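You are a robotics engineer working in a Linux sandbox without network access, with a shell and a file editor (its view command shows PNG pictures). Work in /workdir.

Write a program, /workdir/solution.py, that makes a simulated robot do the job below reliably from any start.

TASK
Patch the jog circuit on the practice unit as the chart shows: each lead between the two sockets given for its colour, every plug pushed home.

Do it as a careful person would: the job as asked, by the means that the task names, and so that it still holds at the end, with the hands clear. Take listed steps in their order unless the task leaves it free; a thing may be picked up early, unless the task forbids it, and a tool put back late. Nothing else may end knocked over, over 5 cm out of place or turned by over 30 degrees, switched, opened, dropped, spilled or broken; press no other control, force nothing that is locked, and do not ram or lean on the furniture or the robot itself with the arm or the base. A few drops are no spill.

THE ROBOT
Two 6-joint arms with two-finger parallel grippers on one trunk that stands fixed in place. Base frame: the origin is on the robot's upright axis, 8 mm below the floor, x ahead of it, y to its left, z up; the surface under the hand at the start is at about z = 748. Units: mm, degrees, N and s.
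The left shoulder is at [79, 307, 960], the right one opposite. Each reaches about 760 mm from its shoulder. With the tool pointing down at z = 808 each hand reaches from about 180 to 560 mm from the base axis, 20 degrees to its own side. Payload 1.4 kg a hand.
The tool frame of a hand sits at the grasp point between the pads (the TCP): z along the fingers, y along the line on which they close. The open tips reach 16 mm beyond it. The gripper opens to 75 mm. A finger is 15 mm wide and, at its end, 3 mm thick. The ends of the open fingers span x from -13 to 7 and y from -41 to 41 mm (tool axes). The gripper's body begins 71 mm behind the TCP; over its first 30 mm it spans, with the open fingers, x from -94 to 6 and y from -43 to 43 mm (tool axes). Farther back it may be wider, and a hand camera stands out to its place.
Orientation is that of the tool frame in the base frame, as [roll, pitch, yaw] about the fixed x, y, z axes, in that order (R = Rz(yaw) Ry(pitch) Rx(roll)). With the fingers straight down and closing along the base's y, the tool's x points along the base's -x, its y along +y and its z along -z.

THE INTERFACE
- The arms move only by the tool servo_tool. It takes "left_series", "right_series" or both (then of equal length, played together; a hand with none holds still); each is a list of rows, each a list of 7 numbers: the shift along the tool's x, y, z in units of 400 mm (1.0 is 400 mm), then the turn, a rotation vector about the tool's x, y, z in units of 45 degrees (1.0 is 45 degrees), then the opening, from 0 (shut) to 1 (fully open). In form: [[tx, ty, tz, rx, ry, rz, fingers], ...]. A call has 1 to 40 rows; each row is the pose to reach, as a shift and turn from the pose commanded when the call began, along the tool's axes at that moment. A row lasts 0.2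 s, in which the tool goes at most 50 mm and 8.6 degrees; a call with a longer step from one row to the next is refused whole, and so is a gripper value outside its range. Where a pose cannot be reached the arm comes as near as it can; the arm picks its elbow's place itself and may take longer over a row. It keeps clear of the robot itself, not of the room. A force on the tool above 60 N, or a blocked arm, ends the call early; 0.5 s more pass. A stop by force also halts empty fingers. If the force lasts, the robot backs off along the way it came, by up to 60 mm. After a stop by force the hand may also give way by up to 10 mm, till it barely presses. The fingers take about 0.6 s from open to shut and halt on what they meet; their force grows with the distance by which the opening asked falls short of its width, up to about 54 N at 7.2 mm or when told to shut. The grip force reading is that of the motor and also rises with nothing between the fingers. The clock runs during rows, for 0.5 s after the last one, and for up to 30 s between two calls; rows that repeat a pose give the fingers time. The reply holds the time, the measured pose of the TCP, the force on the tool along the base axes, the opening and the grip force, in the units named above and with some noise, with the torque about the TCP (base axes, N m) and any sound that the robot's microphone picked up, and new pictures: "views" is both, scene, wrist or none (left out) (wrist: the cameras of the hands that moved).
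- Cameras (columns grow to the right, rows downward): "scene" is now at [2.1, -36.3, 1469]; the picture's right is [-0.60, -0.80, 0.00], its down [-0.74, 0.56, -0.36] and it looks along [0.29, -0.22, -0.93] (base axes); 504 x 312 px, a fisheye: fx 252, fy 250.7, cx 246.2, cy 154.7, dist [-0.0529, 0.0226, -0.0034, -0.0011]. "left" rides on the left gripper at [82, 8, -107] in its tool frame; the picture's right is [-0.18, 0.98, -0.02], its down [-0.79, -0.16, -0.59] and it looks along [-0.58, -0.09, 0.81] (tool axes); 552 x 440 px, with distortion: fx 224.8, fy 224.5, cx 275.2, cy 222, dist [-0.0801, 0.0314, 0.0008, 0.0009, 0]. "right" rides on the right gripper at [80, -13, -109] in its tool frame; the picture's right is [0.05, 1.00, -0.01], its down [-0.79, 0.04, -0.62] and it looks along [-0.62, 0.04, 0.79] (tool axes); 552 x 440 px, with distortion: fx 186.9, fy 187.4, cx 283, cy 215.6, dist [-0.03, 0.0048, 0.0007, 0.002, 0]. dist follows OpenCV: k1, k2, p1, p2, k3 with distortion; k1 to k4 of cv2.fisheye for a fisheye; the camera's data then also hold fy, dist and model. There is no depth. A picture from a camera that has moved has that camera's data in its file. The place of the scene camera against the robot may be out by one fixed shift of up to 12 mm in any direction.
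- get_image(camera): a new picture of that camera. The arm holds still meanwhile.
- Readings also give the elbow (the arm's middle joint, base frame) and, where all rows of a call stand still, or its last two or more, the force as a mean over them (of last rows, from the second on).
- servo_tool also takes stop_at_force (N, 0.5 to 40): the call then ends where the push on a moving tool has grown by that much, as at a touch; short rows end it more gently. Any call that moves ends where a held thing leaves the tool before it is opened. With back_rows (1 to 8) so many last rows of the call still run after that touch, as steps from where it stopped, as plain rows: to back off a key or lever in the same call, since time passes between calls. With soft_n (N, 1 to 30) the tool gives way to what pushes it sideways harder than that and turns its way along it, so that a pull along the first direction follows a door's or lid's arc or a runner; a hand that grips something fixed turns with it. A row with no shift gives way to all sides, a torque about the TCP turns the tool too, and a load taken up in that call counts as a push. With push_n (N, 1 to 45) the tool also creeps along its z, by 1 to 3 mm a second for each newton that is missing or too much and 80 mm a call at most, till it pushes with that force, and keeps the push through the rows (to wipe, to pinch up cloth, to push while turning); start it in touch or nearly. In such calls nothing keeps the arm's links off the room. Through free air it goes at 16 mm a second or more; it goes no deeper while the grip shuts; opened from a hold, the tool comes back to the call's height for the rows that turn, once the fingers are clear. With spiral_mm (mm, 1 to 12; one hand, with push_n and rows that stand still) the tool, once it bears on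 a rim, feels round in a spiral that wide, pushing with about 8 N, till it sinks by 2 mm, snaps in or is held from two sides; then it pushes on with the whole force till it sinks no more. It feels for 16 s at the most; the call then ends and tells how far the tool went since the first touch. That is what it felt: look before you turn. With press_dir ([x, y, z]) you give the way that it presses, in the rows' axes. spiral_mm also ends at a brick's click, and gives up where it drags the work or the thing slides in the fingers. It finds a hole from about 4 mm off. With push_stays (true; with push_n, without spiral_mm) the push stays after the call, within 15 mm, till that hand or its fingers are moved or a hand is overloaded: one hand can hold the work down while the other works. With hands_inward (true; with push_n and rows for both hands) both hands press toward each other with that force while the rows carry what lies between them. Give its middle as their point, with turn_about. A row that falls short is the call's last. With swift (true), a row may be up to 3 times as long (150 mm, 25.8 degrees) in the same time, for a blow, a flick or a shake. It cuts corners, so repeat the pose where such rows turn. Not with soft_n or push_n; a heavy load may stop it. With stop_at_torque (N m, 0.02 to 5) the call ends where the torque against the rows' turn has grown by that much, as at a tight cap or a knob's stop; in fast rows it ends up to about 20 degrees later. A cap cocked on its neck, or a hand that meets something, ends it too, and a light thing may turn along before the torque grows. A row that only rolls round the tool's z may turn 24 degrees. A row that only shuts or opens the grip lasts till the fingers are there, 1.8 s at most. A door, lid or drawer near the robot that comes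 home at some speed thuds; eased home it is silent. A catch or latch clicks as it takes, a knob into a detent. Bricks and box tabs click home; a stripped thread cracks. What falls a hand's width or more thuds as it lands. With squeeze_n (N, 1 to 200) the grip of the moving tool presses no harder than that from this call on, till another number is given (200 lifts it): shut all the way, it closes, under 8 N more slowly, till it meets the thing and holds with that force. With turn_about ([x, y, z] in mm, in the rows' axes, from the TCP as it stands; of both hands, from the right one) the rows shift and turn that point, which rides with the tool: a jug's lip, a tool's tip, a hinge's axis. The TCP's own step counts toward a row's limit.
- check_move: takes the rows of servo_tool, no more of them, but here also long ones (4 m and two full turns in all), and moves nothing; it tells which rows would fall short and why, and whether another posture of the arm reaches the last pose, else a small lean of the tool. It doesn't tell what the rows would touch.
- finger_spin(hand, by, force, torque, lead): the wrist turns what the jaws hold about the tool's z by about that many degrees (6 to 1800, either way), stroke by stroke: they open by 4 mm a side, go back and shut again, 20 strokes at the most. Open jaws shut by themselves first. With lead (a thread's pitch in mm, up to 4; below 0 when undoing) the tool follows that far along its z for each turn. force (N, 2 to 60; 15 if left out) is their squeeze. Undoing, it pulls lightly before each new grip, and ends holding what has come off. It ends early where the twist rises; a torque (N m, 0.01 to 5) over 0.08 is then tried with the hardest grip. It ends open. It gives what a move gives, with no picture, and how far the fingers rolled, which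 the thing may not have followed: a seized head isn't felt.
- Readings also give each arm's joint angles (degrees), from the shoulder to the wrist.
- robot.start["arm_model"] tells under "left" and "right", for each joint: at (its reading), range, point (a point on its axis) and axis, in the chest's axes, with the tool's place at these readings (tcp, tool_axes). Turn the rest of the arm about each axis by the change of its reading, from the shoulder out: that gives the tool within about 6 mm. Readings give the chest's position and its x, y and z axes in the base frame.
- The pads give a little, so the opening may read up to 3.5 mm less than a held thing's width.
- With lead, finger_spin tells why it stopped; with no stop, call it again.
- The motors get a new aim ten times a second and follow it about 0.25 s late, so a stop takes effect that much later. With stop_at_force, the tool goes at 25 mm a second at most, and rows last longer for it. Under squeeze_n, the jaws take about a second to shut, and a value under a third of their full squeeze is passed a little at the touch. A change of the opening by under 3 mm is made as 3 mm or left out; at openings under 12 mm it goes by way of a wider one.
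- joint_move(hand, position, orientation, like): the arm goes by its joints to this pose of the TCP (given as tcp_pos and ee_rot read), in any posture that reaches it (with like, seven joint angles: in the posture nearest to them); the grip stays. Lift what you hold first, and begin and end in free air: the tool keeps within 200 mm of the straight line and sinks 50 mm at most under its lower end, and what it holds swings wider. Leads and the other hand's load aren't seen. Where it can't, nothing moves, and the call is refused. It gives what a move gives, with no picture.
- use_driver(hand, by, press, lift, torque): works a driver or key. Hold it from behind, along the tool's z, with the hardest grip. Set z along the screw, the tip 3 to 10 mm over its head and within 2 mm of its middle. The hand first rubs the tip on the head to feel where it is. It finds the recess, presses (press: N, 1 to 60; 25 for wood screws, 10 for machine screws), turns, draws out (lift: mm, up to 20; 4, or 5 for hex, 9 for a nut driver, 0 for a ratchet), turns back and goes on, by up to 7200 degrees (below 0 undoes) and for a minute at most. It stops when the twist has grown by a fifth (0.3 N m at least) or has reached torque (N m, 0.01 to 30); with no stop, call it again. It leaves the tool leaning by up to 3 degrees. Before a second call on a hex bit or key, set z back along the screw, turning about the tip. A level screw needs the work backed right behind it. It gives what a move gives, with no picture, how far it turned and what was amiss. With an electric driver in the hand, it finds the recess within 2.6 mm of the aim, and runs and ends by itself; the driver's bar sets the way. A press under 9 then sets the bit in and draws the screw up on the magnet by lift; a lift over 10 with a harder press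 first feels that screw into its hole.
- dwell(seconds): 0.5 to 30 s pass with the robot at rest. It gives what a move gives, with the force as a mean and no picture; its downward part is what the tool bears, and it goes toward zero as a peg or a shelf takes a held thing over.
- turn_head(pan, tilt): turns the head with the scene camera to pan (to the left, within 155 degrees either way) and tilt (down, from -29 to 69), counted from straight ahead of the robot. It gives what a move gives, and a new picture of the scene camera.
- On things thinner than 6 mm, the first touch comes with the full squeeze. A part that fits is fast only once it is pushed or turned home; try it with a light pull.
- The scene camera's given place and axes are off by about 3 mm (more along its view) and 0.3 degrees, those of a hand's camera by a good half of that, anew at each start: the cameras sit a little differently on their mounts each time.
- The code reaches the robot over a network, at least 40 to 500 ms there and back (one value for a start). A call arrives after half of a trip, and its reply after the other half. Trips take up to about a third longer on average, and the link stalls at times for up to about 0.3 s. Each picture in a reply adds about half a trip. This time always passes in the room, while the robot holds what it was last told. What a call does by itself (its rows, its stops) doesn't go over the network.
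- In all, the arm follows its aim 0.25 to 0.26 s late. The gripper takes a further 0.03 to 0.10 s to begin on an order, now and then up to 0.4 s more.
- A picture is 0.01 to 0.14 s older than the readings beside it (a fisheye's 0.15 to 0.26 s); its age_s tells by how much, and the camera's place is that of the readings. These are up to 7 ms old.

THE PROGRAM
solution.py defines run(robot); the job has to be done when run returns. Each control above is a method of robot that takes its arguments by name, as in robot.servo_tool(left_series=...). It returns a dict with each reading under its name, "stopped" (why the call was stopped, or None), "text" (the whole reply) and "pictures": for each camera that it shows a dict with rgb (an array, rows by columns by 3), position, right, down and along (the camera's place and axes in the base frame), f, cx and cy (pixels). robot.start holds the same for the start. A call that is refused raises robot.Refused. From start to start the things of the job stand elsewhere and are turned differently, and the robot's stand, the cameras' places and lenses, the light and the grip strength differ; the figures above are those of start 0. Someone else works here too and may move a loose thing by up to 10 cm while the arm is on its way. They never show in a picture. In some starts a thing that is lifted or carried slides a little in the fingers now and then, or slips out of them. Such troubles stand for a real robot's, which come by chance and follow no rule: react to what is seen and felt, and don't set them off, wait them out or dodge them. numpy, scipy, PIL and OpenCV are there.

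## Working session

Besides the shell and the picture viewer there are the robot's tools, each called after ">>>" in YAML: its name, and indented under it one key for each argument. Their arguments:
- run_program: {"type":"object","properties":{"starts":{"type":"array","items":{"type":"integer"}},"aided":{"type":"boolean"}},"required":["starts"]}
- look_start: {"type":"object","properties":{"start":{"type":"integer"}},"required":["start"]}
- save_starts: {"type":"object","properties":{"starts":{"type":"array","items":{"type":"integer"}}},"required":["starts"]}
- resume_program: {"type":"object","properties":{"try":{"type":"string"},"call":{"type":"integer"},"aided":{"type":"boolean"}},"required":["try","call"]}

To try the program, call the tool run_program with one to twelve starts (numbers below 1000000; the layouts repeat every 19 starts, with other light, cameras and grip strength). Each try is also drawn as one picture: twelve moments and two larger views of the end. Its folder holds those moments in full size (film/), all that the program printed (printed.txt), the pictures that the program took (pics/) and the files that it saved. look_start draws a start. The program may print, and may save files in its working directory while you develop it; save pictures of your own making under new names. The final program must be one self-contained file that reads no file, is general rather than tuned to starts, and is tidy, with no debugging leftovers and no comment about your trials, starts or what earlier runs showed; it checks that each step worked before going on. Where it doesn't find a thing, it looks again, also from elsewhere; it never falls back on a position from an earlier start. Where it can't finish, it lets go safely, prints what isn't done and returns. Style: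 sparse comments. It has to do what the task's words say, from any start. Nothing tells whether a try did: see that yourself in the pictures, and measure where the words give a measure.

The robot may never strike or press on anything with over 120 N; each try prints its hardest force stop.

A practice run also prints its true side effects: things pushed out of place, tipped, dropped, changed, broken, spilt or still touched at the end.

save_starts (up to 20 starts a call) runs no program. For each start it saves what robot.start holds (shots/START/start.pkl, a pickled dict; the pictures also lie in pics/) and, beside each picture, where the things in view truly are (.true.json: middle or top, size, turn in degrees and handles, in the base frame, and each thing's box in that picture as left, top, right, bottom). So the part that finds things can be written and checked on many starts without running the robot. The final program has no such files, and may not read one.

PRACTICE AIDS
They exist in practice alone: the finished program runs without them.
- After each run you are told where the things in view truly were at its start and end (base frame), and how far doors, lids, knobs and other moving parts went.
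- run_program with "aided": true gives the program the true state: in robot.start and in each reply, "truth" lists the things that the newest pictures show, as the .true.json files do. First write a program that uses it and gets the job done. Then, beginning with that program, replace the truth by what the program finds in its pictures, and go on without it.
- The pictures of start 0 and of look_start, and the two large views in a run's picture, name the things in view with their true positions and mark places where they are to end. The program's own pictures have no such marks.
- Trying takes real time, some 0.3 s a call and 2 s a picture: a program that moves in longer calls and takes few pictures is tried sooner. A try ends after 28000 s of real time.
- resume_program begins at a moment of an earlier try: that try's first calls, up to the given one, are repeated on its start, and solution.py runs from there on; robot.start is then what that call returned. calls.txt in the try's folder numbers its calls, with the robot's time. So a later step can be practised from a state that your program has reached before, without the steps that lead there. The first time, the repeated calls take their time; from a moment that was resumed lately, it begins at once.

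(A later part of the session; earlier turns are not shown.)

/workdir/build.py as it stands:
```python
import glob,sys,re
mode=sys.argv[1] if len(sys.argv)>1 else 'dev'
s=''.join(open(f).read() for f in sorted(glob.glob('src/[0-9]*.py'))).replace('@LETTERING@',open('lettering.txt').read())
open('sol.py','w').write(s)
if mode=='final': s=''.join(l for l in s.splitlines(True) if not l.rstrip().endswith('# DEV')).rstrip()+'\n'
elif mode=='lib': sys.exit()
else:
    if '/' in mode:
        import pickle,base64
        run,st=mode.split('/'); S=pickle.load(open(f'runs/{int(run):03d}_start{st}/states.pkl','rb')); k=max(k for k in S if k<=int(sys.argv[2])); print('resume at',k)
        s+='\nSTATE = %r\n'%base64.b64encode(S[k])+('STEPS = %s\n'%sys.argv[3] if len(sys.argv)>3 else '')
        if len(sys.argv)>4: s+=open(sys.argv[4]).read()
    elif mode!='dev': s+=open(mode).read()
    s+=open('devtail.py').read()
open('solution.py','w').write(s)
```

```bash
cd /workdir && cat src/55_hands.py
```

```text
class Handler(Planner):
    """Picks plugs up, lays them down and plugs them in."""
    # Pushes in N, each with how far the plug is rocked in pitch and how often in yaw, which walks it in.
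    # The slack one leans sideways instead and so tells if the socket has caught the pin.
    PUSHES = [(0, 0, 0), (5, 0, 0), (9, 0, 2), (11, 1, 2), (12, 0, 4), (-2, 0, 0), (10, 2, 4), (13, 0, 8), (14, 0, 8),
              (15, 0, 8), (11, 2, 4), *((force, 0, 8) for force in (16, 17, 18, 19, 20, 22, 24, 26, 28, 31, 35))]
    # The downward share of a push: enough to keep the unit in place, too little to jam the pin.
    DIP = 0.4
    # How many mm the readings run ahead of the hand for each N that it exerts.
    GIVE = 0.22
    BARREL_WIDTHS = (8.5, 14)

    def __init__(self, robot):
        super().__init__(robot)
        self.firmness, self.berth, self.phantoms = 20, None, []

    def pick(self, arm, colour, plug, grip):
        """Takes a plug and lifts it; gives its pose in the hand."""
        arm.opening = self.gape(grip)
        view = self.travel(arm, self.hover(plug, grip, 60))
        arm.place(view)
        level = plug[2, 3] - BARREL_RADIUS * self.scale
        found = self.loose_plugs(view, colour, low=plug[:2, 3] - 90, high=plug[:2, 3] + 90, height=level)
        near = [seen for seen, _ in found if apart(seen, plug) < 25 and seen[:3, 0] @ plug[:3, 0] > 0.85]
        if not near:
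            self.phantoms.append(plug)
            outline = Outline(view, colour, plug, self.scale, 15)
            if outline.overlap(plug) < 0.15 or outline.seen.mean() > 0.45:
                raise Trouble("the %s plug is not where it was" % colour)
        plug = near[0] if near and level < 2 else plug
        dbg('near', pp(plug), err(colour, plug), np.array([100 * o for _, o in found]).round())  # DEV
        for _ in range(3):
            grip = self.eased(arm, plug, grip)
            view = self.look(arm, self.move(arm, self.hover(plug, grip, 20), speed=60, rest=2, views="wrist"))
            plug = self.refit(arm, view, colour, plug)
            grip = self.eased(arm, plug, grip)
            view, rise = self.touch_down(arm, plug, grip, level > 2)
            meant = view.tool @ np.linalg.inv(self.hold(*grip))
            plug = shifted(plug, UP * rise)
            if plug[2, 3] > BARREL_RADIUS + level + 6:
                raise Trouble("something is in the way at the %s plug" % colour)
            plug = self.refit(arm, view, colour, plug)
            dbg('down', meant[2, 3] - BARREL_RADIUS * self.scale, arm.force, unapply(meant, plug[:3, 3]))  # DEV
            if (abs(unapply(meant, plug[:3, 3])) < [3.5, 4, 5]).all():
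                break
        arm.origin = view.tool
        self.grip(arm, 0)
        dbg('shut', arm.width, arm.force)  # DEV
        self.check_grip(arm, colour)
        view = self.look(arm, self.move(arm, self.hover(plug, self.eased(arm, plug, grip), 35), speed=80, rest=1,
                                        views="wrist"))
        return self.in_hand(arm, view, colour, np.linalg.inv(arm.origin) @ plug)

    def refit(self, arm, view, colour, plug):
        """The plug as a closer picture shows it, unless something hides it there."""
        arm.place(view)
        seen, overlap = fit_plug([view], colour, plug, self.scale, [10, 10, 0.01, 20, 0.03])
        dbg('fit', pp(seen), err(colour, seen), overlap, Outline(view, colour, seen, self.scale, 2).visible)  # DEV
        return seen if overlap > 0.7 and Outline(view, colour, seen, self.scale, 2).visible > 0.7 else plug

    def touch_down(self, arm, plug, grip, raised):
        """Lowers the fingers around a plug; gives the view from there and how much sooner than meant they bore."""
        self.move(arm, self.hover(plug, grip, 16), self.hover(plug, grip, 8), speed=40, rest=2)
        free = min(arm.force[2], 6)
        for depth in range(1, 3 if raised else 11, 2):
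            if arm.force[2] - free < 3:
                self.move(arm, self.hover(plug, grip, -depth), speed=30, rest=2)
        view = self.look(arm, strained=True)
        arm.place(view)
        tips = apply(view.tool, [FINGERTIP + [0, side * (arm.width / 2 + 2), 0] for side in (-1, 1)])
        rise = tips[:, 2].min() - 1.4 + BARREL_RADIUS * self.scale - plug[2, 3]
        return view, rise * (arm.force[2] - free >= 3)

    def check_grip(self, arm, colour, widths=(1, 20)):
        if not widths[0] < arm.width / self.scale < widths[1]:
            raise Trouble("the %s plug is not in the fingers" % colour)

    def in_hand(self, arm, view, colour, held):
        """The plug's pose between the pads; a picture shows all of it but its distance from the camera."""
        self.check_grip(arm, colour)
        axis = held[:3, 0] * [1, 0, 1] / np.hypot(held[0, 0], held[2, 0])
        across = np.array([0, np.sign(held[1, 1]), 0])
        guess = view.tool @ frame(held[:3, 3] * [1, 0, 1], np.c_[axis, across, np.cross(axis, across)])
        plug, overlap = fit_plug([view], colour, guess, self.scale, [0.3, 0.3, 1, 1, 0.2])
        ray = (guess - view.pose)[:3, 3] / apart(guess, view.pose)
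        plug = shifted(plug, ray * (ray @ (guess - plug)[:3, 3]))
        dbg('in hand', difference(guess, plug), overlap, pp(plug), err(colour, plug), arm.width)  # DEV
        return np.linalg.inv(view.tool) @ (plug if overlap > 0.6 else guess)

    def load(self, held):
        return apply(held, np.linspace([-20, 0, -3], [PIN_END, 0, 0], 4) * self.scale)

    def set_down(self, arm, goal):
        self.command(arm, [arm.reading_for(goal)], 50, 1)
        self.grip(arm, 24)
        across = arm.command[:3, 1]
        self.command(arm, [shifted(arm.command, 55 * (UP - across * across[2]))], 100)

    def draw(self, arm, grip, handle, pull):
        """Takes a lead by its cord and draws it along the bench."""
        arm.opening = self.gape(grip)
        self.travel(arm, self.hover(handle, grip, 70))
        self.move(arm, self.hover(handle, grip, 20), speed=60)
        view, _ = self.touch_down(arm, handle, grip, handle[2, 3] > 12)
        arm.origin = view.tool
        self.grip(arm, 0)
        self.carry(arm, [shifted(arm.origin, 6 * UP + pull * part) for part in np.linspace(0, 1, 10)], 60)
        self.set_down(arm, shifted(arm.origin, pull + 2 * UP))

    def lay_down(self, arm, colour, held, spot):
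        goal = min((spot @ frame(rotation=heading(yaw)) @ np.linalg.inv(held) for yaw in (0, -8, 8, -16, 16)),
                   key=lambda T: max(0, 6 - arm.leeway(T)))
        self.travel(arm, shifted(goal, 30 * UP), self.load(held))
        self.check_grip(arm, colour)
        self.set_down(arm, shifted(goal, UP * max(0, -apply(goal, FINGER_SKIN)[:, 2].min())))

    def drawn_clear(self, arm):
        """Backs a hand off the face; tells whether it came, as it doesn't with a plug that is caught."""
        here = arm.true(arm.read)
        if here[0, 3] < -50 or abs(here[1, 3]) > UNIT_HALF or here[2, 3] > UNIT_HEIGHT:
            return True
        self.move(arm, shifted(here, [-22, 0, 0]), speed=40, rest=2)
        return arm.true(arm.read)[0, 3] < here[0, 3] - 11

    def let_go(self, arm):
        """Puts back whatever a hand still holds."""
        if arm.opening > 0:
            return
        here = goal = arm.true(arm.command)
        if arm.width > 1:
            goal = arm.origin
            try:
                if apart(here, goal) > 40 and not self.drawn_clear(arm):
                    goal = here
                elif apart(here, goal) > 40:
                    self.travel(arm, shifted(goal, 35 * UP), self.load(np.linalg.inv(self.hold(31))))
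            except Trouble:
                here = arm.true(arm.command)
                goal = shifted(here, UP * (goal - here)[2, 3])
        self.set_down(arm, goal)

    def align(self, arm, view, goal):
        """Steers the hand by the face until it is at the goal; gives the last view."""
        for _ in range(4):
            if not view.anchored or apart(view.tool, goal) < 1:
                break
            step = np.linalg.inv(view.tool) @ goal
            view = self.look(arm, self.move(arm, arm.true(arm.command) @ step, speed=50, rest=2, views="wrist"))
        if not view.anchored or apart(view.tool, goal) > 5:
            raise Trouble("the %s hand does not line up with the socket" % arm.side)
        return view

    def rocking(self, arm, aim, held, force, pitch=0, count=0):
        """Commands that rock a held plug about its socket's mouth while its pin exerts a force."""
        pivot, pin = apply(aim @ held, [BARREL_HALF, 0, 0]), apply(held, [PIN_END * self.scale, 0, 0])
        yaw = min(0.27 * abs(force[0]), 6)
        turns = [heading(yaw * side, pitch * (-1) ** k) for k in range(count) for side in (1, -1)] + [np.eye(3)]
        return [arm.loaded(arm.reading_for(frame(pivot, R) @ frame(-pivot) @ aim), pin, self.unit[:3, :3] @ force)
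                for R in turns]

    def press(self, arm, view, held, seat, limit):
        """Pushes a plug on with growing force, up to a limit; tells whether the socket has caught it."""
        start, aim = view.tool, arm.true(arm.command)
        way, stroke = (seat - start @ held)[0, 3], STROKE * self.scale
        gone, trim, lead = np.zeros(3), np.zeros(3), arm.true(arm.read)[0, 3]
        caught = self.snap_heard = False

        def pushing(force, *rocks):
            ahead = np.clip(gone[0], way - stroke + 1, way + 10) + 3
            load = trim + [force, 5 * (force < 0), -(self.DIP + 0.1) * force]
            return self.rocking(arm, shifted(aim, [ahead, 0, 0]), held, load, *rocks)

        for force, *rocks in self.PUSHES:
            if force > limit:
                continue
            # An arm that lags too far behind its command stops as blocked.
            while force > 10 and apart(*pushing(force), arm.read) > 97:
                force -= 1
            reply = self.command(arm, pushing(force, *rocks), 120 if force else 25, 2, "wrist")
            view = self.look(arm, reply, strained=True)
            seen, felt = (view.tool - start)[:3, 3], arm.true(arm.read)[0, 3] - lead - self.GIVE * force
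            trusted = view.anchored and seen[0] < min(way + 14, felt + 10)
            gone = seen if trusted else np.r_[min(felt, way + 2), seen[1:] / 2]
            slid = felt - gone[0]
            dbg('press', force, stroke - way + seen[0], seen, difference(start, view.tool)[3:], view.anchored, slid, -arm.force @ self.unit[:3, :3], self.snap_heard, err(self.colour, view.tool @ held))  # DEV
            if slid > 5.5:
                dbg('NOTE slid', round(slid))  # DEV
                self.unsettle(slid)
                self.firmness, limit = max(min(force - 2, self.firmness), 12), 0
            astray = np.hypot(*gone[1:]) > 6.5 + 2 * caught
            caught |= force < 0 and not astray and way - gone[0] < stroke + 1
            if self.snap_heard or reply["short"] or astray:
                break
            exerted = -arm.force @ self.unit[:3, :3]
            if force > 5:
                trim = np.clip(trim - 0.3 * np.array([0, exerted[1], exerted[2] + self.DIP * force]), -5, 5)
        self.command(arm, [arm.reading_for(shifted(aim, np.clip(gone + [1, 0, 0], -8, [way + 14, 8, 8])))], 150, 1)
        return caught or self.snap_heard

    def leave(self, arm, colour, socket):
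        """Lets go of a plug in its socket and sees how it sits."""
        self.filled[socket], self.presses[socket] = colour, self.presses.get(socket, 0) + 1
        self.unseated.add(socket)
        if self.snap_heard:
            self.snapped.add(socket)
        self.grip(arm, 24)
        here = arm.true(arm.command)
        self.judge(self.look(arm, self.move(arm, shifted(here, [-4, 0, 25]), shifted(here, [-10, 0, 55]), speed=90,
                                            rest=2, views="wrist")), socket)

    def standing_out(self, view, socket, colour, sure=0.65):
        """How far a plug stands out of its socket, or None if none shows there."""
        seat = self.seat(socket)
        plug, overlap = fit_plug([view], colour, seat, self.scale, [8, 0.5, 0.1, 2, 0.5])
        if sure < 0.7: dbg('seated', socket, difference(seat, plug), overlap, view.anchored, err(colour, seat))  # DEV
        gap = (seat - plug)[0, 3]
        shown = view.anchored and Outline(view, colour, plug, self.scale, 2).visible > 0.6
        return gap if shown and overlap > sure and -6 < gap < STROKE + 3 else None

    def judge(self, view, socket):
        """Notes whether a plug is home: flush, and either heard to snap or pressed hard to no further effect."""
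        gap = self.standing_out(view, socket, self.filled[socket])
        if gap is not None:
            self.unseated.add(socket)
            if gap < (2.5 if socket in self.snapped else 0.3 if self.presses[socket] > 3 else -np.inf):
                self.unseated.remove(socket)
        return gap

    def insert(self, arm, colour, held, socket):
        _, seat = self.best_roll(arm, socket, np.linalg.inv(held))
        self.colour = colour  # DEV

        def before(gap, offset):
            return shifted(seat, [-STROKE * self.scale - gap, *offset]) @ np.linalg.inv(held)

        view = self.travel(arm, before(20, (0, 20)), self.load(held))
        for offset in ((0, 0), (0, 3), (0, -3), (3, 0), (-3, 0), (0, 7), (0, -7)):
            self.check_grip(arm, colour, self.BARREL_WIDTHS)
            held = self.in_hand(arm, view, colour, held)
            if self.press(arm, self.align(arm, view, before(7, offset)), held, seat, self.firmness):
                return self.leave(arm, colour, socket)
            here = arm.true(arm.command)
            view = self.look(arm, self.move(arm, shifted(here, (before(18, offset) - here)[:3, 3] * [1, 0, 0]),
                                            speed=50, rest=2, views="wrist"), strained=True)
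            if (view.tool - before(5, offset))[0, 3] > 0:
                return self.leave(arm, colour, socket)
        raise Trouble("the %s plug doesn't find its socket" % colour)

    def regrip(self, arm, tilt, socket, gap):
        """Takes hold of a plug in its socket; gives the view, the plug's pose in the hand and its pose at home."""
        self.colour = self.filled[socket]  # DEV
        dbg('PLAN', self.colour, socket, [0], arm.side, (tilt, 'again'), pp(self.seat(socket)), False)  # DEV
        hold = shifted(self.hold(tilt), [-1, 0, -1])
        _, seat = self.best_roll(arm, socket, hold)
        goal = shifted(seat @ hold, [-max(gap, 0), 0, 0])
        arm.opening = 26
        view = self.align(arm, self.travel(arm, shifted(goal, [-8, 0, 45])), shifted(goal, [-2, 0, 20]))
        self.align(arm, view, goal)
        arm.origin = arm.true(arm.command)
        view = self.look(arm, self.grip(arm, 0, "wrist"), strained=True)
        self.check_grip(arm, self.filled[socket], self.BARREL_WIDTHS)
        return view, np.linalg.inv(hold), seat

    def withdraw(self, arm, tilt, socket, gap):
        """Rocks a plug out of its socket again; gives its pose in the hand."""
        _, held, seat = self.regrip(arm, tilt, socket, gap)
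        aim, start = arm.true(arm.command), arm.true(arm.read)
        self.unseated.add(socket)
        self.snapped.discard(socket)
        for force, *rocks in self.PUSHES:
            if 0 < force < 25:
                self.command(arm, self.rocking(arm, aim, held, np.array([-1, 0, 0.1]) * force, *rocks), 120, 2)
                if (start - arm.true(arm.read))[0, 3] > STROKE + 5 + self.GIVE * force:
                    dbg('NOTE pulled', force)  # DEV
                    self.forget(socket)
                    arm.origin = frame([-80, seat[1, 3], BARREL_RADIUS + 3]) @ np.linalg.inv(held)
                    return held
        raise Trouble("a %s plug doesn't come out again" % self.filled[socket])

    def forget(self, socket):
        del self.filled[socket], self.presses[socket]
        self.unseated.discard(socket)
        self.snapped.discard(socket)

    def push_home(self, socket, gap):
        """Takes a new grip on a plug that stands out of its socket and presses it harder than before."""
        colour = self.filled[socket]
        if np.linalg.norm(self.middle() - self.berth) > 36:
            raise Trouble("the unit gives way before the %s plug goes home" % colour)
        arm, tilt = self.plugger(socket)
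        self.press(arm, *self.regrip(arm, tilt, socket, gap), self.firmness + 4 * self.presses[socket] - 3)
        self.leave(arm, colour, socket)
```

```bash
cd /workdir && cat src/60_job.py devtail.py
```

```text
class Job(Handler):
    def __init__(self, robot):
        super().__init__(robot)
        self.wiring, self.setbacks, self.in_doubt = {}, [], False
        self.loose, self.tails = {colour: [] for colour in HUES}, np.zeros((0, 3))
        self.detours, self.hauls = dict.fromkeys(HUES, 0), dict.fromkeys(HUES, 0)

    def calibrate(self, arm):
        """Learns a hand's errors from its fingertips and the face; tells whether that worked."""
        fixes, tips = 0, False
        near = np.clip(unapply(self.unit, arm.base)[1], -90, 90)
        for y, distance, tilts, yaw in ((near, 250, (40, 30, 20), 0), (near / 2, 260, (15, 30), 0),
                                        (near + 50, 240, (30, 20), 35), (near - 50, 240, (30, 20), -35)):
            view = self.peek([-15, y, 30], distance, tilts, [arm], yaw, 30 if tips else 75)
            fixes += bool(view and view.anchored)
            if view and not tips:
                tips = self.sight_tips(arm, self.look(arm, self.grip(arm, 30, "wrist"), True), view)
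                dbg('tips', tips, arm.errors[12:15])  # DEV
        return fixes > 0

    def confirm_unit(self):
        """Makes sure of where the unit stands, if need be with the head."""
        for y in (0, 60, -60):
            view = self.peek([-15, y, 30], 260, (30, 20, 40), self.workers)
            if view and view.anchored:
                return
            for arm in self.arms.values():
                self.park(arm)
            self.find_unit(measured=True)
            self.unsettle()
        raise Trouble("the unit's face is not to be seen")

    def study_chart(self):
        for y, distance in ((0, 400), (90, 380), (-90, 380), (0, 470), (40, 340)):
            view = self.peek([260, y, 100], distance, (50, 42, 58), self.workers)
            found = view and read_chart(view)
            if found:
                self.wiring, row = found
                self.chart = self.unit @ row
                dbg('chart', self.wiring, pp(row))  # DEV
                return
        raise Trouble("the chart could not be read")

    def survey(self, colours):
        """Looks about until all plugs of these colours are accounted for; gives the last view."""
        known = [plug[:3, 3] for colour in colours for plug in self.loose[colour]]
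        places = [(-40, 230), (-40, -230), (-90, 0), (40, 290), (40, -290), (-120, 150), (-120, -150)]
        if known:
            middle = np.mean(known, 0)[:2]
            places = [middle, *sorted(places, key=lambda place: np.linalg.norm(place - middle))]
        found, wanted = {colour: [] for colour in colours}, dict.fromkeys(colours, 2)
        for x, y in places:
            view = self.peek([x, y, 0], 280, (5, 20, 35), self.workers)
            for colour in colours if view else []:
                for socket in set(self.wiring[colour]) - set(self.filled):
                    if self.standing_out(view, socket, colour, 0.76) is not None:
                        self.filled[socket], self.presses[socket] = colour, 1
                        self.unseated.add(socket)
                        dbg('NOTE census', socket)  # DEV
                        if self.bench is None: self.snapped.add(socket); self.judge(view, socket)  # DEV
                merged = []
                for plug, overlap in sorted(found[colour] + self.loose_plugs(view, colour), key=lambda fit: -fit[1]):
                    if all(apart(plug, other) > 22 for other, _ in merged):
                        merged.append((plug, overlap))
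                found[colour], wanted[colour] = merged, 2 - list(self.filled.values()).count(colour)
            if all(sum(overlap > 0.76 for _, overlap in found[colour]) >= wanted[colour] for colour in colours):
                break
        for colour in colours:
            real = [plug for plug, overlap in found[colour] if overlap > 0.76 or self.plausible(plug)]
            self.loose[colour] = real[:wanted[colour]]
            for plug, overlap in found[colour]: dbg('survey', colour, pp(plug), overlap, err(colour, plug))  # DEV
        return view

    def study(self, colour, view):
        """Adds views from other sides, which tell if a loose plug is propped up and where the cords run."""
        middle = np.mean([plug[:3, 3] for plug in self.loose[colour]], 0)
        views = [view, *(self.peek(middle + [0, y, 0], 210, tilts, self.workers)
                         for y, tilts in ((80, (5, 20, 35)), (0, (35, 45, 25)), (-80, (5, 20, 35))))]
        views = [view for view in views if view and view.anchored]
        for k, plug in enumerate(self.loose[colour]):
            showing = [view for view in views if Outline(view, colour, plug, self.scale).visible > 0.8]
            seen, overlap = fit_plug(showing, colour, plug, self.scale, [10, 10, 8, 20, 15])
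            dbg('study', len(views), len(showing), pp(seen), overlap, err(colour, seen))  # DEV
            if len(showing) > 2 and overlap > 0.65 and (seen - plug)[2, 3] > 3:
                dbg('NOTE raised', pp(seen)[[2, 4]].round())  # DEV
                self.loose[colour][k] = seen
        self.tails = lead_points(views, colour, middle)
        cords = [lead_points(views, other, middle) for other in set(self.filled.values()) - {colour}]
        for socket in self.filled:
            own = trace_cord(self.tails, self.seat(socket), self.scale)[:16] if self.filled[socket] == colour else []
            cords += [apply(self.seat(socket), np.linspace([-45, 0, 0], [15, 0, 0], 16)),
                      *(apply(place, [[0, 0, 0], [4, 0, 0]]) for place in own)]
        cords = np.concatenate([np.zeros((0, 3)), *cords])
        self.cords = cords[(cords[:, 0] < 0) & (abs(cords[:, 1]) < 255)]

    def plausible(self, plug):
        on_bench = self.bench is None or self.inland(plug[:3, 3]) > -45
        on_bench &= plug[0, 3] + PIN_END * plug[0, 0] < 12 or abs(plug[1, 3]) > UNIT_HALF * self.scale - 10
        return on_bench and all(apart(plug, phantom) > 30 for phantom in self.phantoms)

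    def shadow(self, colour, margin=20):
        """The stretch of bench that a lead will hang over, and the other leads' plugs that lie there."""
        right, left = np.sort(SOCKETS[self.wiring[colour], 1] * self.scale) + [-margin, margin]
        return (right, left), [(other, plug) for other in HUES if other != colour
                               for plug in self.loose[other] if right < plug[1, 3] < left and plug[0, 3] < 0]

    def advance(self, colour, plugs, shunned=(0, 0)):
        """Plugs one of these plugs in or, where that is awkward or not wanted yet, gets it somewhere better."""
        middle = np.mean([plug[1, 3] for plug in plugs])
        free = [socket for socket in self.wiring[colour] if socket not in self.filled]
        socket = min(free, key=lambda k: abs(SOCKETS[k, 1] - middle))
        pluggers, toll = self.pluggers(socket), 45 + 15 * self.detours[colour]
        bare = [plug for plug in plugs if self.openness(plug) > 0]
        plans = [(330 + 100 * self.hauls[colour] if len(free) == 1 else 1e6, self.haul, ())]

        def consider(action, plug, extra, cost, *how):
            plans.append((cost + extra + self.leaving(colour, plug), action, (plug, *how)))

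        def least():
            return min(plan[0] for plan in plans)

        for plug in bare if shunned == (0, 0) else []:
            consider(self.plug_in, plug, 0, *self.direct(plug, pluggers), socket)
        for plug in bare if least() > toll else []:
            others = [other for lead in self.loose.values() for other in lead if other is not plug]
            consider(self.relay, plug, toll, *self.detour(plug, self.spots(plug, others, shunned), socket, pluggers))
        for plug in plugs if least() > toll + 60 else []:
            cord = trace_cord(self.tails, plug, self.scale)
            consider(self.draw_out, plug, toll + 60, *self.drawing(plug, cord, pluggers))
        _, action, how = min(plans, key=lambda plan: plan[0])
        if how: dbg('PLAN', colour, socket, [round(p[0]) if p[0] < 1e5 else None for p in plans], how[1].side, how[2], pp(how[0]), *([pp(how[3])] if action != self.plug_in else []))  # DEV
        else: dbg('PLAN', colour, socket, [round(p[0]) if p[0] < 1e5 else None for p in plans], pp(plugs[0]))  # DEV
        action(colour, *how)

    def leaving(self, colour, plug):
        """A cost for the mate that stays behind: the cord pushes it on, toward the bench's edge or the face."""
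        return sum(0.8 * max(0, abs(mate[1, 3]) - 220) if mate[0, 0] < -0.6 or mate[0, 3] > 0 else
                   0.8 * np.clip((plug - mate)[0, 3], 0, 50) + 0.4 * max(0, mate[0, 3] + 60)
                   for mate in self.loose[colour] if mate is not plug and not self.detours[colour])

    def take(self, colour, plug, arm, grip):
        arm.mishaps.append(self.hover(plug, grip, 0))
        held = self.pick(arm, colour, plug, grip)
        arm.mishaps.pop()
        return held

    def plug_in(self, colour, plug, arm, grip, socket):
        self.insert(arm, colour, self.take(colour, plug, arm, grip), socket)
        self.loose[colour] = [other for other in self.loose[colour] if other is not plug]
        self.detours[colour] = 0

    def relay(self, colour, plug, arm, grip, spot):
        self.lay_down(arm, colour, self.take(colour, plug, arm, grip), spot)
        self.moved(colour, plug, spot)

    def draw_out(self, colour, plug, arm, grip, handle, pull):
        dbg('NOTE draw', pull[:2].round())  # DEV
        arm.mishaps.append(self.hover(handle, grip, 0))
        self.moved(colour, plug, shifted(plug, pull))
        self.draw(arm, grip, handle, pull)

    def moved(self, colour, plug, spot):
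        self.loose[colour] = [spot if other is plug else other for other in self.loose[colour]]
        self.detours[colour] += 1

    def haul(self, colour):
        """Lifts a lead by its first plug and lays it anew, when the second one isn't seen or can't be taken."""
        seated = [socket for socket in self.wiring[colour] if socket in self.filled]
        if not seated or self.hauls[colour] > 3:
            raise Trouble("no %s plug is to be had" % colour)
        self.hauls[colour] += 1
        for socket, gap in self.inspect(seated).items():
            arm, tilt, lifts, y, target = self.relaying(socket, self.wiring[colour])
            dbg('NOTE haul', y, target, round(self.note))  # DEV
            held = self.withdraw(arm, tilt, socket, gap)
            for lift in lifts:
                self.carry(arm, self.route(arm, lift, self.load(held)), 80)
            self.loose[colour] = [frame([-55, y, 0])]
            self.insert(arm, colour, held, target)

    def open_leads(self):
        return [colour for colour, sockets in self.wiring.items() if not set(sockets) <= set(self.filled)]

    def next_plug(self):
        def burden(colour):
            begun = colour in self.filled.values()
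            covered = np.mean([len(self.shadow(colour, margin)[1]) for margin in range(20, 101, 10)])
            return np.ptp(self.wiring[colour]) + 2 * covered - 99 * begun

        colour = min(self.open_leads(), key=burden)
        (right, left), covered = self.shadow(colour)
        clearing = covered and colour not in self.filled.values() and self.detours[covered[0][0]] < 3
        moved = covered[0][0] if clearing else colour
        view = self.survey([moved])
        if not self.loose[moved]:
            self.haul(moved)
            return
        self.study(moved, view)
        plugs = [plug for other, plug in self.shadow(colour)[1] if other == moved] if clearing else self.loose[colour]
        if plugs:
            self.advance(moved, plugs, (right - 45, left + 45) if clearing else (0, 0))

    def inspect(self, sockets):
        """Looks at plugs in their sockets, forgets those that are gone, and gives how far the others stand out."""
        gaps = {}
        for socket in sorted(sockets):
            for tilts, yaw in (((15, 28, 5), 0), ((28, 15), 25), ((5, 15), -25)):
                if socket in gaps:
                    break
                view = self.peek(self.seat(socket)[:3, 3] - [0, 20, 0], 210, tilts, self.workers, yaw)
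                seen = {k: self.judge(view, k) for k in (socket, socket + 1) if view and k in sockets}
                gaps.update({k: gap for k, gap in seen.items() if gap is not None})
            if socket not in gaps:
                dbg('NOTE gone', socket)  # DEV
                self.forget(socket)
        return gaps

    def prepare(self):
        for arm in self.arms.values():
            self.move(arm, *arm.between(arm.true(arm.read), self.home(arm)), speed=240)
            self.parked.add(arm.side)
        self.find_unit()
        nearest = sorted(self.arms.values(), key=lambda arm: np.linalg.norm(arm.base - self.unit[:3, 3]))
        self.workers = [arm for arm in nearest if self.calibrate(arm)]
        self.study_chart()
        self.survey(list(HUES))
        ground = [*corners([0, -UNIT_HALF, 0], [UNIT_DEPTH, UNIT_HALF, 0]) * self.scale,
                  *(plug[:3, 3] for lead in self.loose.values() for plug in lead)]
        if self.filled: ground += [[-110, 230, 0], [-100, -210, 0], [60, -300, 0], [60, 300, 0]]  # DEV
        self.berth = self.middle()
        self.bench = cv2.convexHull(apply(self.unit, ground)[:, :2].astype(np.float32))

    def step(self):
        """Does the next thing that is due; tells whether the job is then seen to be done."""
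        if self.bench is None:
            self.prepare()
        if self.in_doubt:
            self.confirm_unit()
            self.in_doubt = False
        if self.berth is None: self.berth = self.middle()  # DEV
        # Hard pushes wait until all plugs are in.
        due = [k for k in self.unseated if self.presses[k] < 3 or not self.open_leads()]
        if due:
            socket = min(due, key=self.presses.get)
            gaps = self.inspect([socket])
            if socket in self.unseated:
                self.push_home(socket, gaps[socket])
                if socket in self.unseated and self.presses[socket] > 2:
                    raise Trouble("a %s plug doesn't go home" % self.filled[socket])
        elif self.open_leads():
            self.next_plug()
        else:
            self.inspect(list(self.filled))
            return not self.unseated and not self.open_leads()
        return False

    def attempt(self, action, *arguments):
        try:
            return action(*arguments)
        except Trouble as trouble:
            dbg('TROUBLE', trouble)  # DEV
            self.setbacks.append(str(trouble))
            self.in_doubt = True
            return None

    def run(self):
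        done = False
        for _ in range(50):
            done = self.attempt(self.step)
            for arm in self.arms.values():
                self.attempt(self.let_go, arm)
            if len(self.setbacks) >= 6 or NOW[0] > 750: break  # DEV
            if done or len(self.setbacks) >= 20:
                break
        for arm in self.arms.values():
            self.attempt(self.park, arm)
        self.head_view(yaw_of(self.state[:3]), 55)  # DEV
        print(sorted(self.snapped), len(self.setbacks))  # DEV
        if done:
            print("All eight plugs are home.")
        else:
            undone = {*self.open_leads(), *(self.filled[socket] for socket in self.unseated)} if self.wiring else HUES
            print("Not done: %s. Last trouble: %s." % (", ".join("the %s lead" % colour for colour in sorted(undone))
                                                     or "the last check", ["none", *self.setbacks][-1]))


def run(robot):
    Job(robot).run()


_run = run
def run(robot):
    import pickle, traceback
    for side in SIDES:
        if side not in robot.start['pictures']: robot.start['pictures'][side] = robot.get_image(camera=side)['pictures'][side]
    log = [('start', {}, robot.start)]
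    states, step = {}, Job.step
    def stepping(self):
        if not states and 'STATE' in globals():
            d = pickle.loads(base64.b64decode(STATE))
            for k, a in d.pop('arms').items(): self.arms[k].__dict__.update(a)
            d['workers'] = [self.arms[k] for k in d['workers']]
            self.__dict__.update(d)
        d = {k: v for k, v in self.__dict__.items() if k not in ('robot', 'face')}
        states[NOW[0]] = pickle.dumps(dict(d, arms={k: a.__dict__ for k, a in self.arms.items()}, workers=[a.side for a in self.workers]))
        if 'STEPS' in globals() and len(states) > STEPS: return True
        return step(self)
    Job.step = stepping
    class R:
        start = robot.start
        Refused = robot.Refused
        def __getattr__(self, name):
            def call(**kw):
                r = getattr(robot, name)(**kw)
                log.append((name, kw, r)); NOW[0] = len(log) - 1; NOW[1] = r.get('time', NOW[1]); NOW[2] = r.get('truth') or NOW[2]
                return r
            return call
    NOW[3] = open('dbg.txt', 'w')
    try:
        _run(R())
    except Exception:
        dbg(traceback.format_exc()); print("CRASH", traceback.format_exc().splitlines()[-1])
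    finally:
        out = []; Job.step = step; pickle.dump(states, open('states.pkl', 'wb'))
        for n, kw, r in log:
            r = dict(r); r['pictures'] = {k: dict(p, rgb=cv2.imencode('.png', np.asarray(p['rgb']))[1]) for k, p in r.get('pictures', {}).items()}
            out.append((n, kw, r))
        pickle.dump(out, open('log.pkl', 'wb'))
```

```bash
cd /workdir && cat src/25_plug.py src/27_chart.py; cat t38.py mini.py; cat q.sh dl.sh
```

```text
def outline_distance(outline, pixels):
    """Signed distance of pixels from the convex hull of some picture points."""
    hull = outline[cv2.convexHull(outline.astype(np.float32), returnPoints=False).ravel()]
    edges = np.roll(hull, -1, 0) - hull
    normals = edges[:, ::-1] * [1, -1] / (np.linalg.norm(edges, axis=1, keepdims=True) + 1e-9)
    return (pixels @ normals.T - (hull * normals).sum(1)).max(1)


def soft_inside(distance, blur):
    return 1 / (1 + np.exp(np.clip(distance / blur, -30, 30)))


def fingertip_offset(view, backdrop, width, side):
    """How many pixels a fingertip lies from where it is expected, or None if it isn't seen cleanly."""
    wedge = np.array([[7, .3, 16], [7, 2.9, 16], [-8, .3, 16], [7, 7, -6], [-29, 0, -6], [-29, 7, -6]])
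    outline = view.pixels(apply(view.tool, (wedge + [0, width / 2, 0]) * [1, side, 1]))
    guess = np.array([0, 0, 1.5, 50])
    for reach in (12, 8):
        cols, rows = np.meshgrid(np.arange(-reach, reach + 1), np.arange(3 - reach, reach + 1))
        pixels = np.c_[cols.ravel(), rows.ravel()] + (outline[:2].mean(0) + guess[:2]).round().astype(int)
        grey, behind = (picture.grey[pixels[:, 1], pixels[:, 0]] for picture in (view, backdrop))

        def misfit(x):
            return behind + (x[3] - behind) * soft_inside(outline_distance(outline + x[:2], pixels), x[2]) - grey

        fit = least_squares(misfit, guess, bounds=([-12, -12, 0.3, 0], [12, 12, 2, 120]), x_scale=[1, 1, 1, 10])
        guess = fit.x
    dbg('tip', guess, 100 * fit.fun.std() / (behind.mean() - guess[3]))  # DEV
    return guess[:2] if fit.fun.std() < 0.12 * (behind.mean() - guess[3]) else None


def ring(x, radius):
    angles = np.linspace(0, 2 * np.pi, 16, endpoint=False)
    return np.c_[np.full(16, x), radius * np.cos(angles), radius * np.sin(angles)]


# Plug frame: origin in the middle of the barrel, x toward the pin.
BARREL = np.r_[ring(BARREL_HALF, BARREL_RADIUS), ring(-11, BARREL_RADIUS + 0.2), ring(-BARREL_HALF, 5.6)]
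RELIEF = np.r_[ring(0, 4.5), ring(-BARREL_HALF, 4.0), ring(RELIEF_END, 2.3)]
CORD = np.r_[ring(0, 1.8), ring(RELIEF_END - 22, 1.8)]


def colour_maps(view, bench_colour):
    """For each lead colour, how much of it each pixel has beyond the bench's own colour."""
    relative = (view.rgb + 6) / (bench_colour + 6).astype(np.float32)
    hue, saturation, _ = np.moveaxis(cv2.cvtColor(cv2.GaussianBlur(relative, (0, 0), 0.7), cv2.COLOR_RGB2HSV), -1, 0)
    strength = np.ptp(relative, axis=-1) / np.sqrt(relative.max(-1) + 0.1)
    maps = {}
    for colour, centre in HUES.items():
        gate = np.clip(((34 if colour in ("red", "yellow") else 44) - abs(wrap(hue - centre))) / 10, 0, 1)
        gain = {"green": 1.6, "blue": 1.1}.get(colour, 1.0)
        vivid = cv2.dilate(((gate > 0.5) & (saturation * gain ** 0.5 > 0.38)).astype(np.uint8), disc(2))
        maps[colour] = gain * strength * gate * np.maximum(vivid, np.clip((saturation - 0.15) / 0.25, 0, 1))
    return maps


class Outline:
    """Compares a plug pose with the coloured pixels around it in one picture."""

    def __init__(self, view, colour, plug, scale, margin=5.0):
        self.view, self.scale = view, scale
        solids = [apply(plug, part * scale) for part in (BARREL, RELIEF)]
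        self.zoom = view.focal[0] / max(unapply(view.pose, plug[:3, 3])[2], 40)
        near = view.cover(solids, max(3, margin * self.zoom))
        rows, cols = np.nonzero(near & (view.open > 0) & (view.vivid < view.colours[colour] + 0.25))
        self.pixels = np.c_[cols, rows].astype(float)
        inside, = view.sample(solids[0][None], np.ones_like(view.grey))
        self.visible = len(rows) / max(near.sum(), 1) * inside.min()
        amount = view.colours[colour][rows, cols]
        level = max(np.percentile(amount, 85), 0.25) if len(rows) else 1
        level = np.clip(cv2.dilate(view.colours[colour], disc(3))[rows, cols], 0.45 * level, level)
        self.seen = np.clip((amount / level - 0.15) / 0.7, 0, 1)

    def drawn(self, plug, blur=0.45):
        return soft_inside(np.min([outline_distance(self.view.pixels(apply(plug, part * self.scale)), self.pixels)
                                   for part in (BARREL, RELIEF, CORD)], 0), blur)

    def misfit(self, plug, blur=0.45):
        return self.drawn(plug, blur) - self.seen

    def overlap(self, plug):
        drawn = self.drawn(plug)
        return np.minimum(drawn, self.seen).sum() / max(np.maximum(drawn, self.seen).sum(), 1)


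def moved_plug(plug, step):
    """The plug shifted along its own axes, then turned by a yaw and a pitch."""
    return plug @ frame(step[:3], heading(step[3], step[4]))


def fit_plug(views, colour, plug, scale, doubt):
    """Fits a plug to the pictures, each of its five freedoms held by its doubt; gives pose and overlap."""
    step, doubt = np.zeros(5), np.array(doubt, float)
    for margin, blur in ((7, 1.2), (4, 0.45)):
        outlines = [Outline(view, colour, moved_plug(plug, step), scale, margin) for view in views]
        outlines = [outline for outline in outlines if len(outline.seen) > 40]
        if not outlines:
            return plug, 0.0

        def misfit(x):
            return np.concatenate([*(o.misfit(moved_plug(plug, x), blur) / 0.6 for o in outlines), x / doubt])

        step = least_squares(misfit, step, x_scale=[1, 1, 1, 3, 3], max_nfev=15, ftol=1e-4).x
    return moved_plug(plug, step), min(o.overlap(moved_plug(plug, step)) for o in outlines)


def plug_kernel(yaw, scale):
    x, y = np.meshgrid(np.arange(-48.0, 49, 2), np.arange(-48.0, 49, 2), indexing="ij")
    along, across, _ = np.moveaxis(np.stack([x, y, 0 * x], -1) @ heading(yaw) / scale, -1, 0)
    zones = [(1.0, (abs(along) < 16) & (abs(across) < 5.5)),
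             (-0.9, (abs(along) < 26) & (abs(abs(across) - 17) < 4)),
             (-0.4, (abs(along - 36) < 6) & (abs(across) < 7)),
             (-0.3, (abs(along + 38) < 8) & (abs(abs(across) - 9) < 3)),
             (0.3, (abs(along + 33) < 9) & (abs(across) < 2.5))]
    return sum(weight * zone / zone.sum() for weight, zone in zones).astype(np.float32)


def find_plugs(view, colour, scale, low=(-260, -440), high=(210, 440), height=0):
    """The plugs of one colour that lie loose in an area, with how well each fits; the best first."""
    x, y = np.meshgrid(np.arange(low[0], high[0], 2.0), np.arange(low[1], high[1], 2.0), indexing="ij")
    grid = np.stack([x, y, 0 * x + height + BARREL_RADIUS * scale], -1)
    amount, = view.sample(grid, np.clip(view.colours[colour] * view.loose / 0.25 - 0.4, 0, 1).astype(np.float32))
    blobs, _ = ndimage.label(cv2.morphologyEx((amount > 0.3).astype(np.uint8), cv2.MORPH_OPEN, disc(3)))
    cloth = cv2.dilate(((np.bincount(blobs.ravel())[blobs] > 650) & (blobs > 0)).astype(np.uint8), disc(5)) > 0
    yaws = np.arange(0, 360, 15)
    scores = np.array([cv2.filter2D(amount, -1, plug_kernel(yaw, scale)) for yaw in yaws])
    rays = view.pose[:3, 3] - grid
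    steep = rays[..., 2] > 0.4 * np.linalg.norm(rays, axis=-1)
    best = scores.max(0) * (steep & ~cloth & ((x < 5) | (abs(y) > UNIT_HALF * scale - 10)))
    peaks = np.argwhere((best == ndimage.maximum_filter(best, 13)) & (best > 0.5))
    found = []
    for i, j in sorted(peaks, key=lambda peak: -best[tuple(peak)])[:5]:
        fits = [fit_plug([view], colour, frame(grid[i, j], heading(yaws[scores[:, i, j].argmax()] + flip)), scale,
                         [10, 10, 0.1, 20, 0.3]) for flip in (0, 180)]
        plug, overlap = max(fits, key=lambda fit: fit[1])
        overlap -= max(0, 0.85 - Outline(view, colour, plug, scale).visible) / 2
        view.note = getattr(view, 'note', []) + [(plug, best[i, j], fits[0][1], fits[1][1], overlap)]  # DEV
        if overlap > 0.6 and all(apart(plug, other) > 11 for other, _ in found):
            found.append((plug, overlap))
    return sorted(found, key=lambda fit: -fit[1])


def lead_points(views, colour, centre):
    """Points over the bench that have this colour in most of the views, and in all that show them."""
    spans = [np.arange(low, high, 3.0) for low, high in ((-150, 120), (-200, 200), (2, 100))]
    grid = np.stack(np.meshgrid(*spans, indexing="ij"), -1) + [*centre[:2], 0]
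    sheet, votes = grid.reshape(len(grid), -1, 3), np.zeros(grid.shape[:3])
    for view in views:
        gaps = cv2.distanceTransform((view.colours[colour] * view.open < 0.2).astype(np.uint8), cv2.DIST_L2, 3)
        gap, shown = view.sample(sheet, gaps + 1, view.clear)
        hit = (gap >= 1) & ((gap - 1) * np.linalg.norm(sheet - view.pose[:3, 3], axis=-1) < 1.5 * view.focal[0])
        votes += np.where(hit, 1, -9 * (shown > 0)).reshape(votes.shape)
    blobs, _ = ndimage.label(votes >= max(2, len(views) - 1), np.ones((3, 3, 3)))
    return grid[(blobs > 0) & (np.bincount(blobs.ravel())[blobs] > 20)]


def trace_cord(points, plug, scale):
    """Frames along a plug's cord, 8 mm apart, with x pointing back toward the plug."""
    at, way, frames = apply(plug, [RELIEF_END * scale, 0, 0]), -plug[:3, 0], []
    for _ in range(30):
        offsets = points - at
        ahead = points[(abs(np.linalg.norm(offsets, axis=1) - 10) < 3) & (offsets @ way > 7)]
        if len(ahead) < 2:
            break
        step = ahead.mean(0) - at
        step /= np.linalg.norm(step)
        at, way = at + 8 * step, (way + step) / np.linalg.norm(way + step)
        frames.append(frame(at, heading(yaw_of(-way), np.degrees(np.arcsin(-way[2])))))
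    return frames


def read_chart(view):
    """The sockets for each colour, from the chart's row of ten dots, and that row's frame; or None."""
    y, z = np.meshgrid(np.arange(400.0, -400, -1.5), np.arange(190.0, -30, -1.5))
    grid = np.stack([240 + 0.6 * z, y, z], -1)
    rgb, clear = view.sample(grid, view.rgb, view.open)
    paper = cv2.blur(cv2.morphologyEx(cv2.blur(rgb, (3, 3)), cv2.MORPH_CLOSE, disc(11)), (5, 5))
    tinted = cv2.GaussianBlur((rgb + 4) / (paper + 4), (0, 0), 1)
    ink = cv2.GaussianBlur(cv2.morphologyEx((1 - tinted.min(-1)) * clear, cv2.MORPH_OPEN, disc(2)), (0, 0), 2.5)
    spots = np.nonzero((ink == ndimage.maximum_filter(ink, 9)) & (ink > 0.22))
    eye = view.pose[:3, 3]
    rays = grid[spots] - eye
    rays /= np.linalg.norm(rays, axis=1, keepdims=True)
    hue, saturation, _ = cv2.cvtColor(cv2.blur(tinted, (3, 3)), cv2.COLOR_RGB2HSV)[spots].T
    names = [min(HUES, key=lambda name: abs(wrap(h - HUES[name]))) if s > 0.27 else None
             for h, s in zip(hue, saturation)]
    best = (0.008, None)
    for first, last in itertools.permutations(grid[spots] - eye, 2):
        _, across, rise = first - last
        if not 230 < across < 500 or abs(rise) > 0.25 * across:
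            continue
        for skew in np.linspace(-0.12, 0.12, 13):
            row = np.linspace(first * (1 + skew), last * (1 - skew), 10)
            misses = np.linalg.norm(row[:, None] / np.linalg.norm(row, axis=1)[:, None, None] - rays, axis=-1)
            wiring = {name: [k for k, spot in enumerate(misses.argmin(1)) if names[spot] == name] for name in HUES}
            if misses.min(1).max() < best[0] and all(len(pair) == 2 for pair in wiring.values()):
                row *= DOT_ROW / np.linalg.norm(row[0] - row[-1])
                best = (misses.min(1).max(), (wiring, frame(eye + row.mean(0), heading(yaw_of(row[0] - row[-1]) - 90))))
                view.note = (1000 * best[0], 100 * ink[spots][misses.argmin(1)].min(), 100 * saturation[misses.argmin(1)], len(rays))  # DEV
    return best[1]


from mini import *
sol.dbg=lambda *a:None
j=job('37/17',328); v=j.survey(['green']); j.study('green',v); p=j.loose['green'][0]
c=trace_cord(j.tails,p,j.scale); print(len(j.tails),len(c),[pp(f)[:3].round() for f in c[::3]])
for f in c[::3]:
    h=frame([*f[:2,3],6],heading(yaw_of(f[:,0]))); print([j.best_grip(a,h,j.CORD_GRIPS) for a in j.workers],round(j.finger_room(h,(0,0,0,6))),[round(a.leeway(j.hover(h,(0,0,0,6),0))) for a in j.workers])
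from lg import *
from sol import *
import sol
def job(a,k):
    log=load(a); run,st=a.split('/'); S=pickle.load(open(f'runs/{int(run):03d}_start{st}/states.pkl','rb')); k=max(x for x in S if x<=k)
    class Rob:
        start=pickle.load(open('shots/0/start.pkl','rb')); Refused=KeyError; i=k
        def __getattr__(self,n):
            def f(**kw):
                Rob.i+=1; r=dict(log[Rob.i][2]); r['pictures']={c:pic(log,Rob.i,c) for c in r['pictures']}; NOW[0]=Rob.i; return r
            return f
    j=Job(Rob()); d=pickle.loads(S[k])
    for s,x in d.pop('arms').items(): j.arms[s].__dict__.update(x)
    d['workers']=[j.arms[s] for s in d['workers']]; j.__dict__.update(d); return j
#!/bin/bash
# only the steps that were not plain
python3 sm.py "$@" | sed -E 's/<[0-9]+ ROUTE tight -[0-9.]+> //g' | grep -vE '^[0-9]+ [a-z][0-9] [LR]\([-0-9,]+\) @[-0-9,]+ (>[-0-9,]+ )?d-?[0-9]:-?[0-9],-?[0-9] (\|e[-0-9,]* ([0-9]+:-?[0-9]+ )*[0-9]+:[0-9]+\* (seat-?[0-2]\.[0-9] )+)?$' | sed -E 's/(seat-?[0-2]\.[0-9] ){5,}/seats /' | cut -c1-230
#!/bin/bash
# dl.sh run start a b [grep]
awk -v a=$3 -v b=$4 '{n=substr($1,2)+0} n>=a&&n<=b' runs/$(printf %03d $1)_start$2/dbg.txt | grep -E "${5:-.}" | sed -E 's/ +/ /g; s/\[ /[/g; s/ [0-9]+s\]/]/' | cut -c1-${6:-150} | head -${7:-40}
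```

```bash
cd /workdir && python3 build.py lib && python3 t38.py | cut -c1-250; ./dl.sh 37 17 328 345 'survey|study|PLAN|NOTE' 170
```

```text
10522 0 []
[329] study 4 4 [-36. -170.4 5.9 34.9 0.1] 0.77 err [0 0 0 1 0]
[329] PLAN green 2 [330, None] [-32.3 -166.7 5.8 37.3 0. ]
[330] NOTE haul -210 2 4
[330] PLAN green 9 [0] right (31, 'again') [-16.4 -164.2 49.7 0. 0. ] False
```

```bash
cd /workdir && grep -h "study" runs/037_*/dbg.txt | sed -E 's/ +/ /g' | awk '{print}' | head -5; cat t37.py | head -40
```

```text
[32 114s] study 4 4 [-60.8 253. 5.5 84.9 1.3] 0.89 err [1 0 1 0 0]
[32 114s] study 4 4 [-11.2 248. 5.7 84.7 1.1] 0.89 err [1 0 1 0 0]
[55 164s] study 4 4 [-42.1 188. 5.7 79.4 0.9] 0.9 err [ 0 0 1 -1 0]
[94 251s] study 4 4 [ -85.7 -263.3 5.2 -88. 1.5] 0.87 err [-2 1 0 -1 0]
[94 251s] study 4 4 [ -35.9 -261.3 5.6 -88.2 1.9] 0.83 err [-1 1 1 -1 0]
import sys,re,glob,numpy as np
np.set_printoptions(precision=1,suppress=True,linewidth=150)
def nums(s): return [float(x) for x in re.findall(r'-?\d+\.?\d*',s)]
R=[]
for run in sys.argv[1:]:
  for d in sorted(glob.glob(f'runs/{int(run):03d}_start*')):
    for l in open(d+'/dbg.txt'):
        if 'PLAN' in l: n=0; again='again' in l
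        if 'in hand' in l: ih=nums(re.findall(r'\[([^\]]*)\]',l)[1])
        m=re.match(r'\[(\d+) \d+s\] press (\S+) (\S+) \[(.*?)\] \[(.*?)\] (\w+) (\S+) \[(.*?)\] (\w+) err (.*)',l)
        if not m or again: continue
        f=float(m[2])
        if f==0:
            n+=1
            if n==1: R.append([0,0,*nums(m[4])[1:],ih[1],ih[2],ih[5],*(nums(m[10]) or [0]*5)]); d0=float(m[3])
            if n==2: R[-1][0]=1
        if n==1 and f==9: R[-1][1]=float(m[3])-d0
R=np.array(R); print('miss adv sy sz ihy ihz ihyaw ex ey ez eyaw pitch')
H=R[R[:,0]==0]; print(len(H)); print(np.percentile(H,[0,10,50,90,100],axis=0)); print(R[R[:,0]==1])
print('corr ihyaw-ey',np.corrcoef(R[:,6],R[:,8])[0,1].round(2))
```

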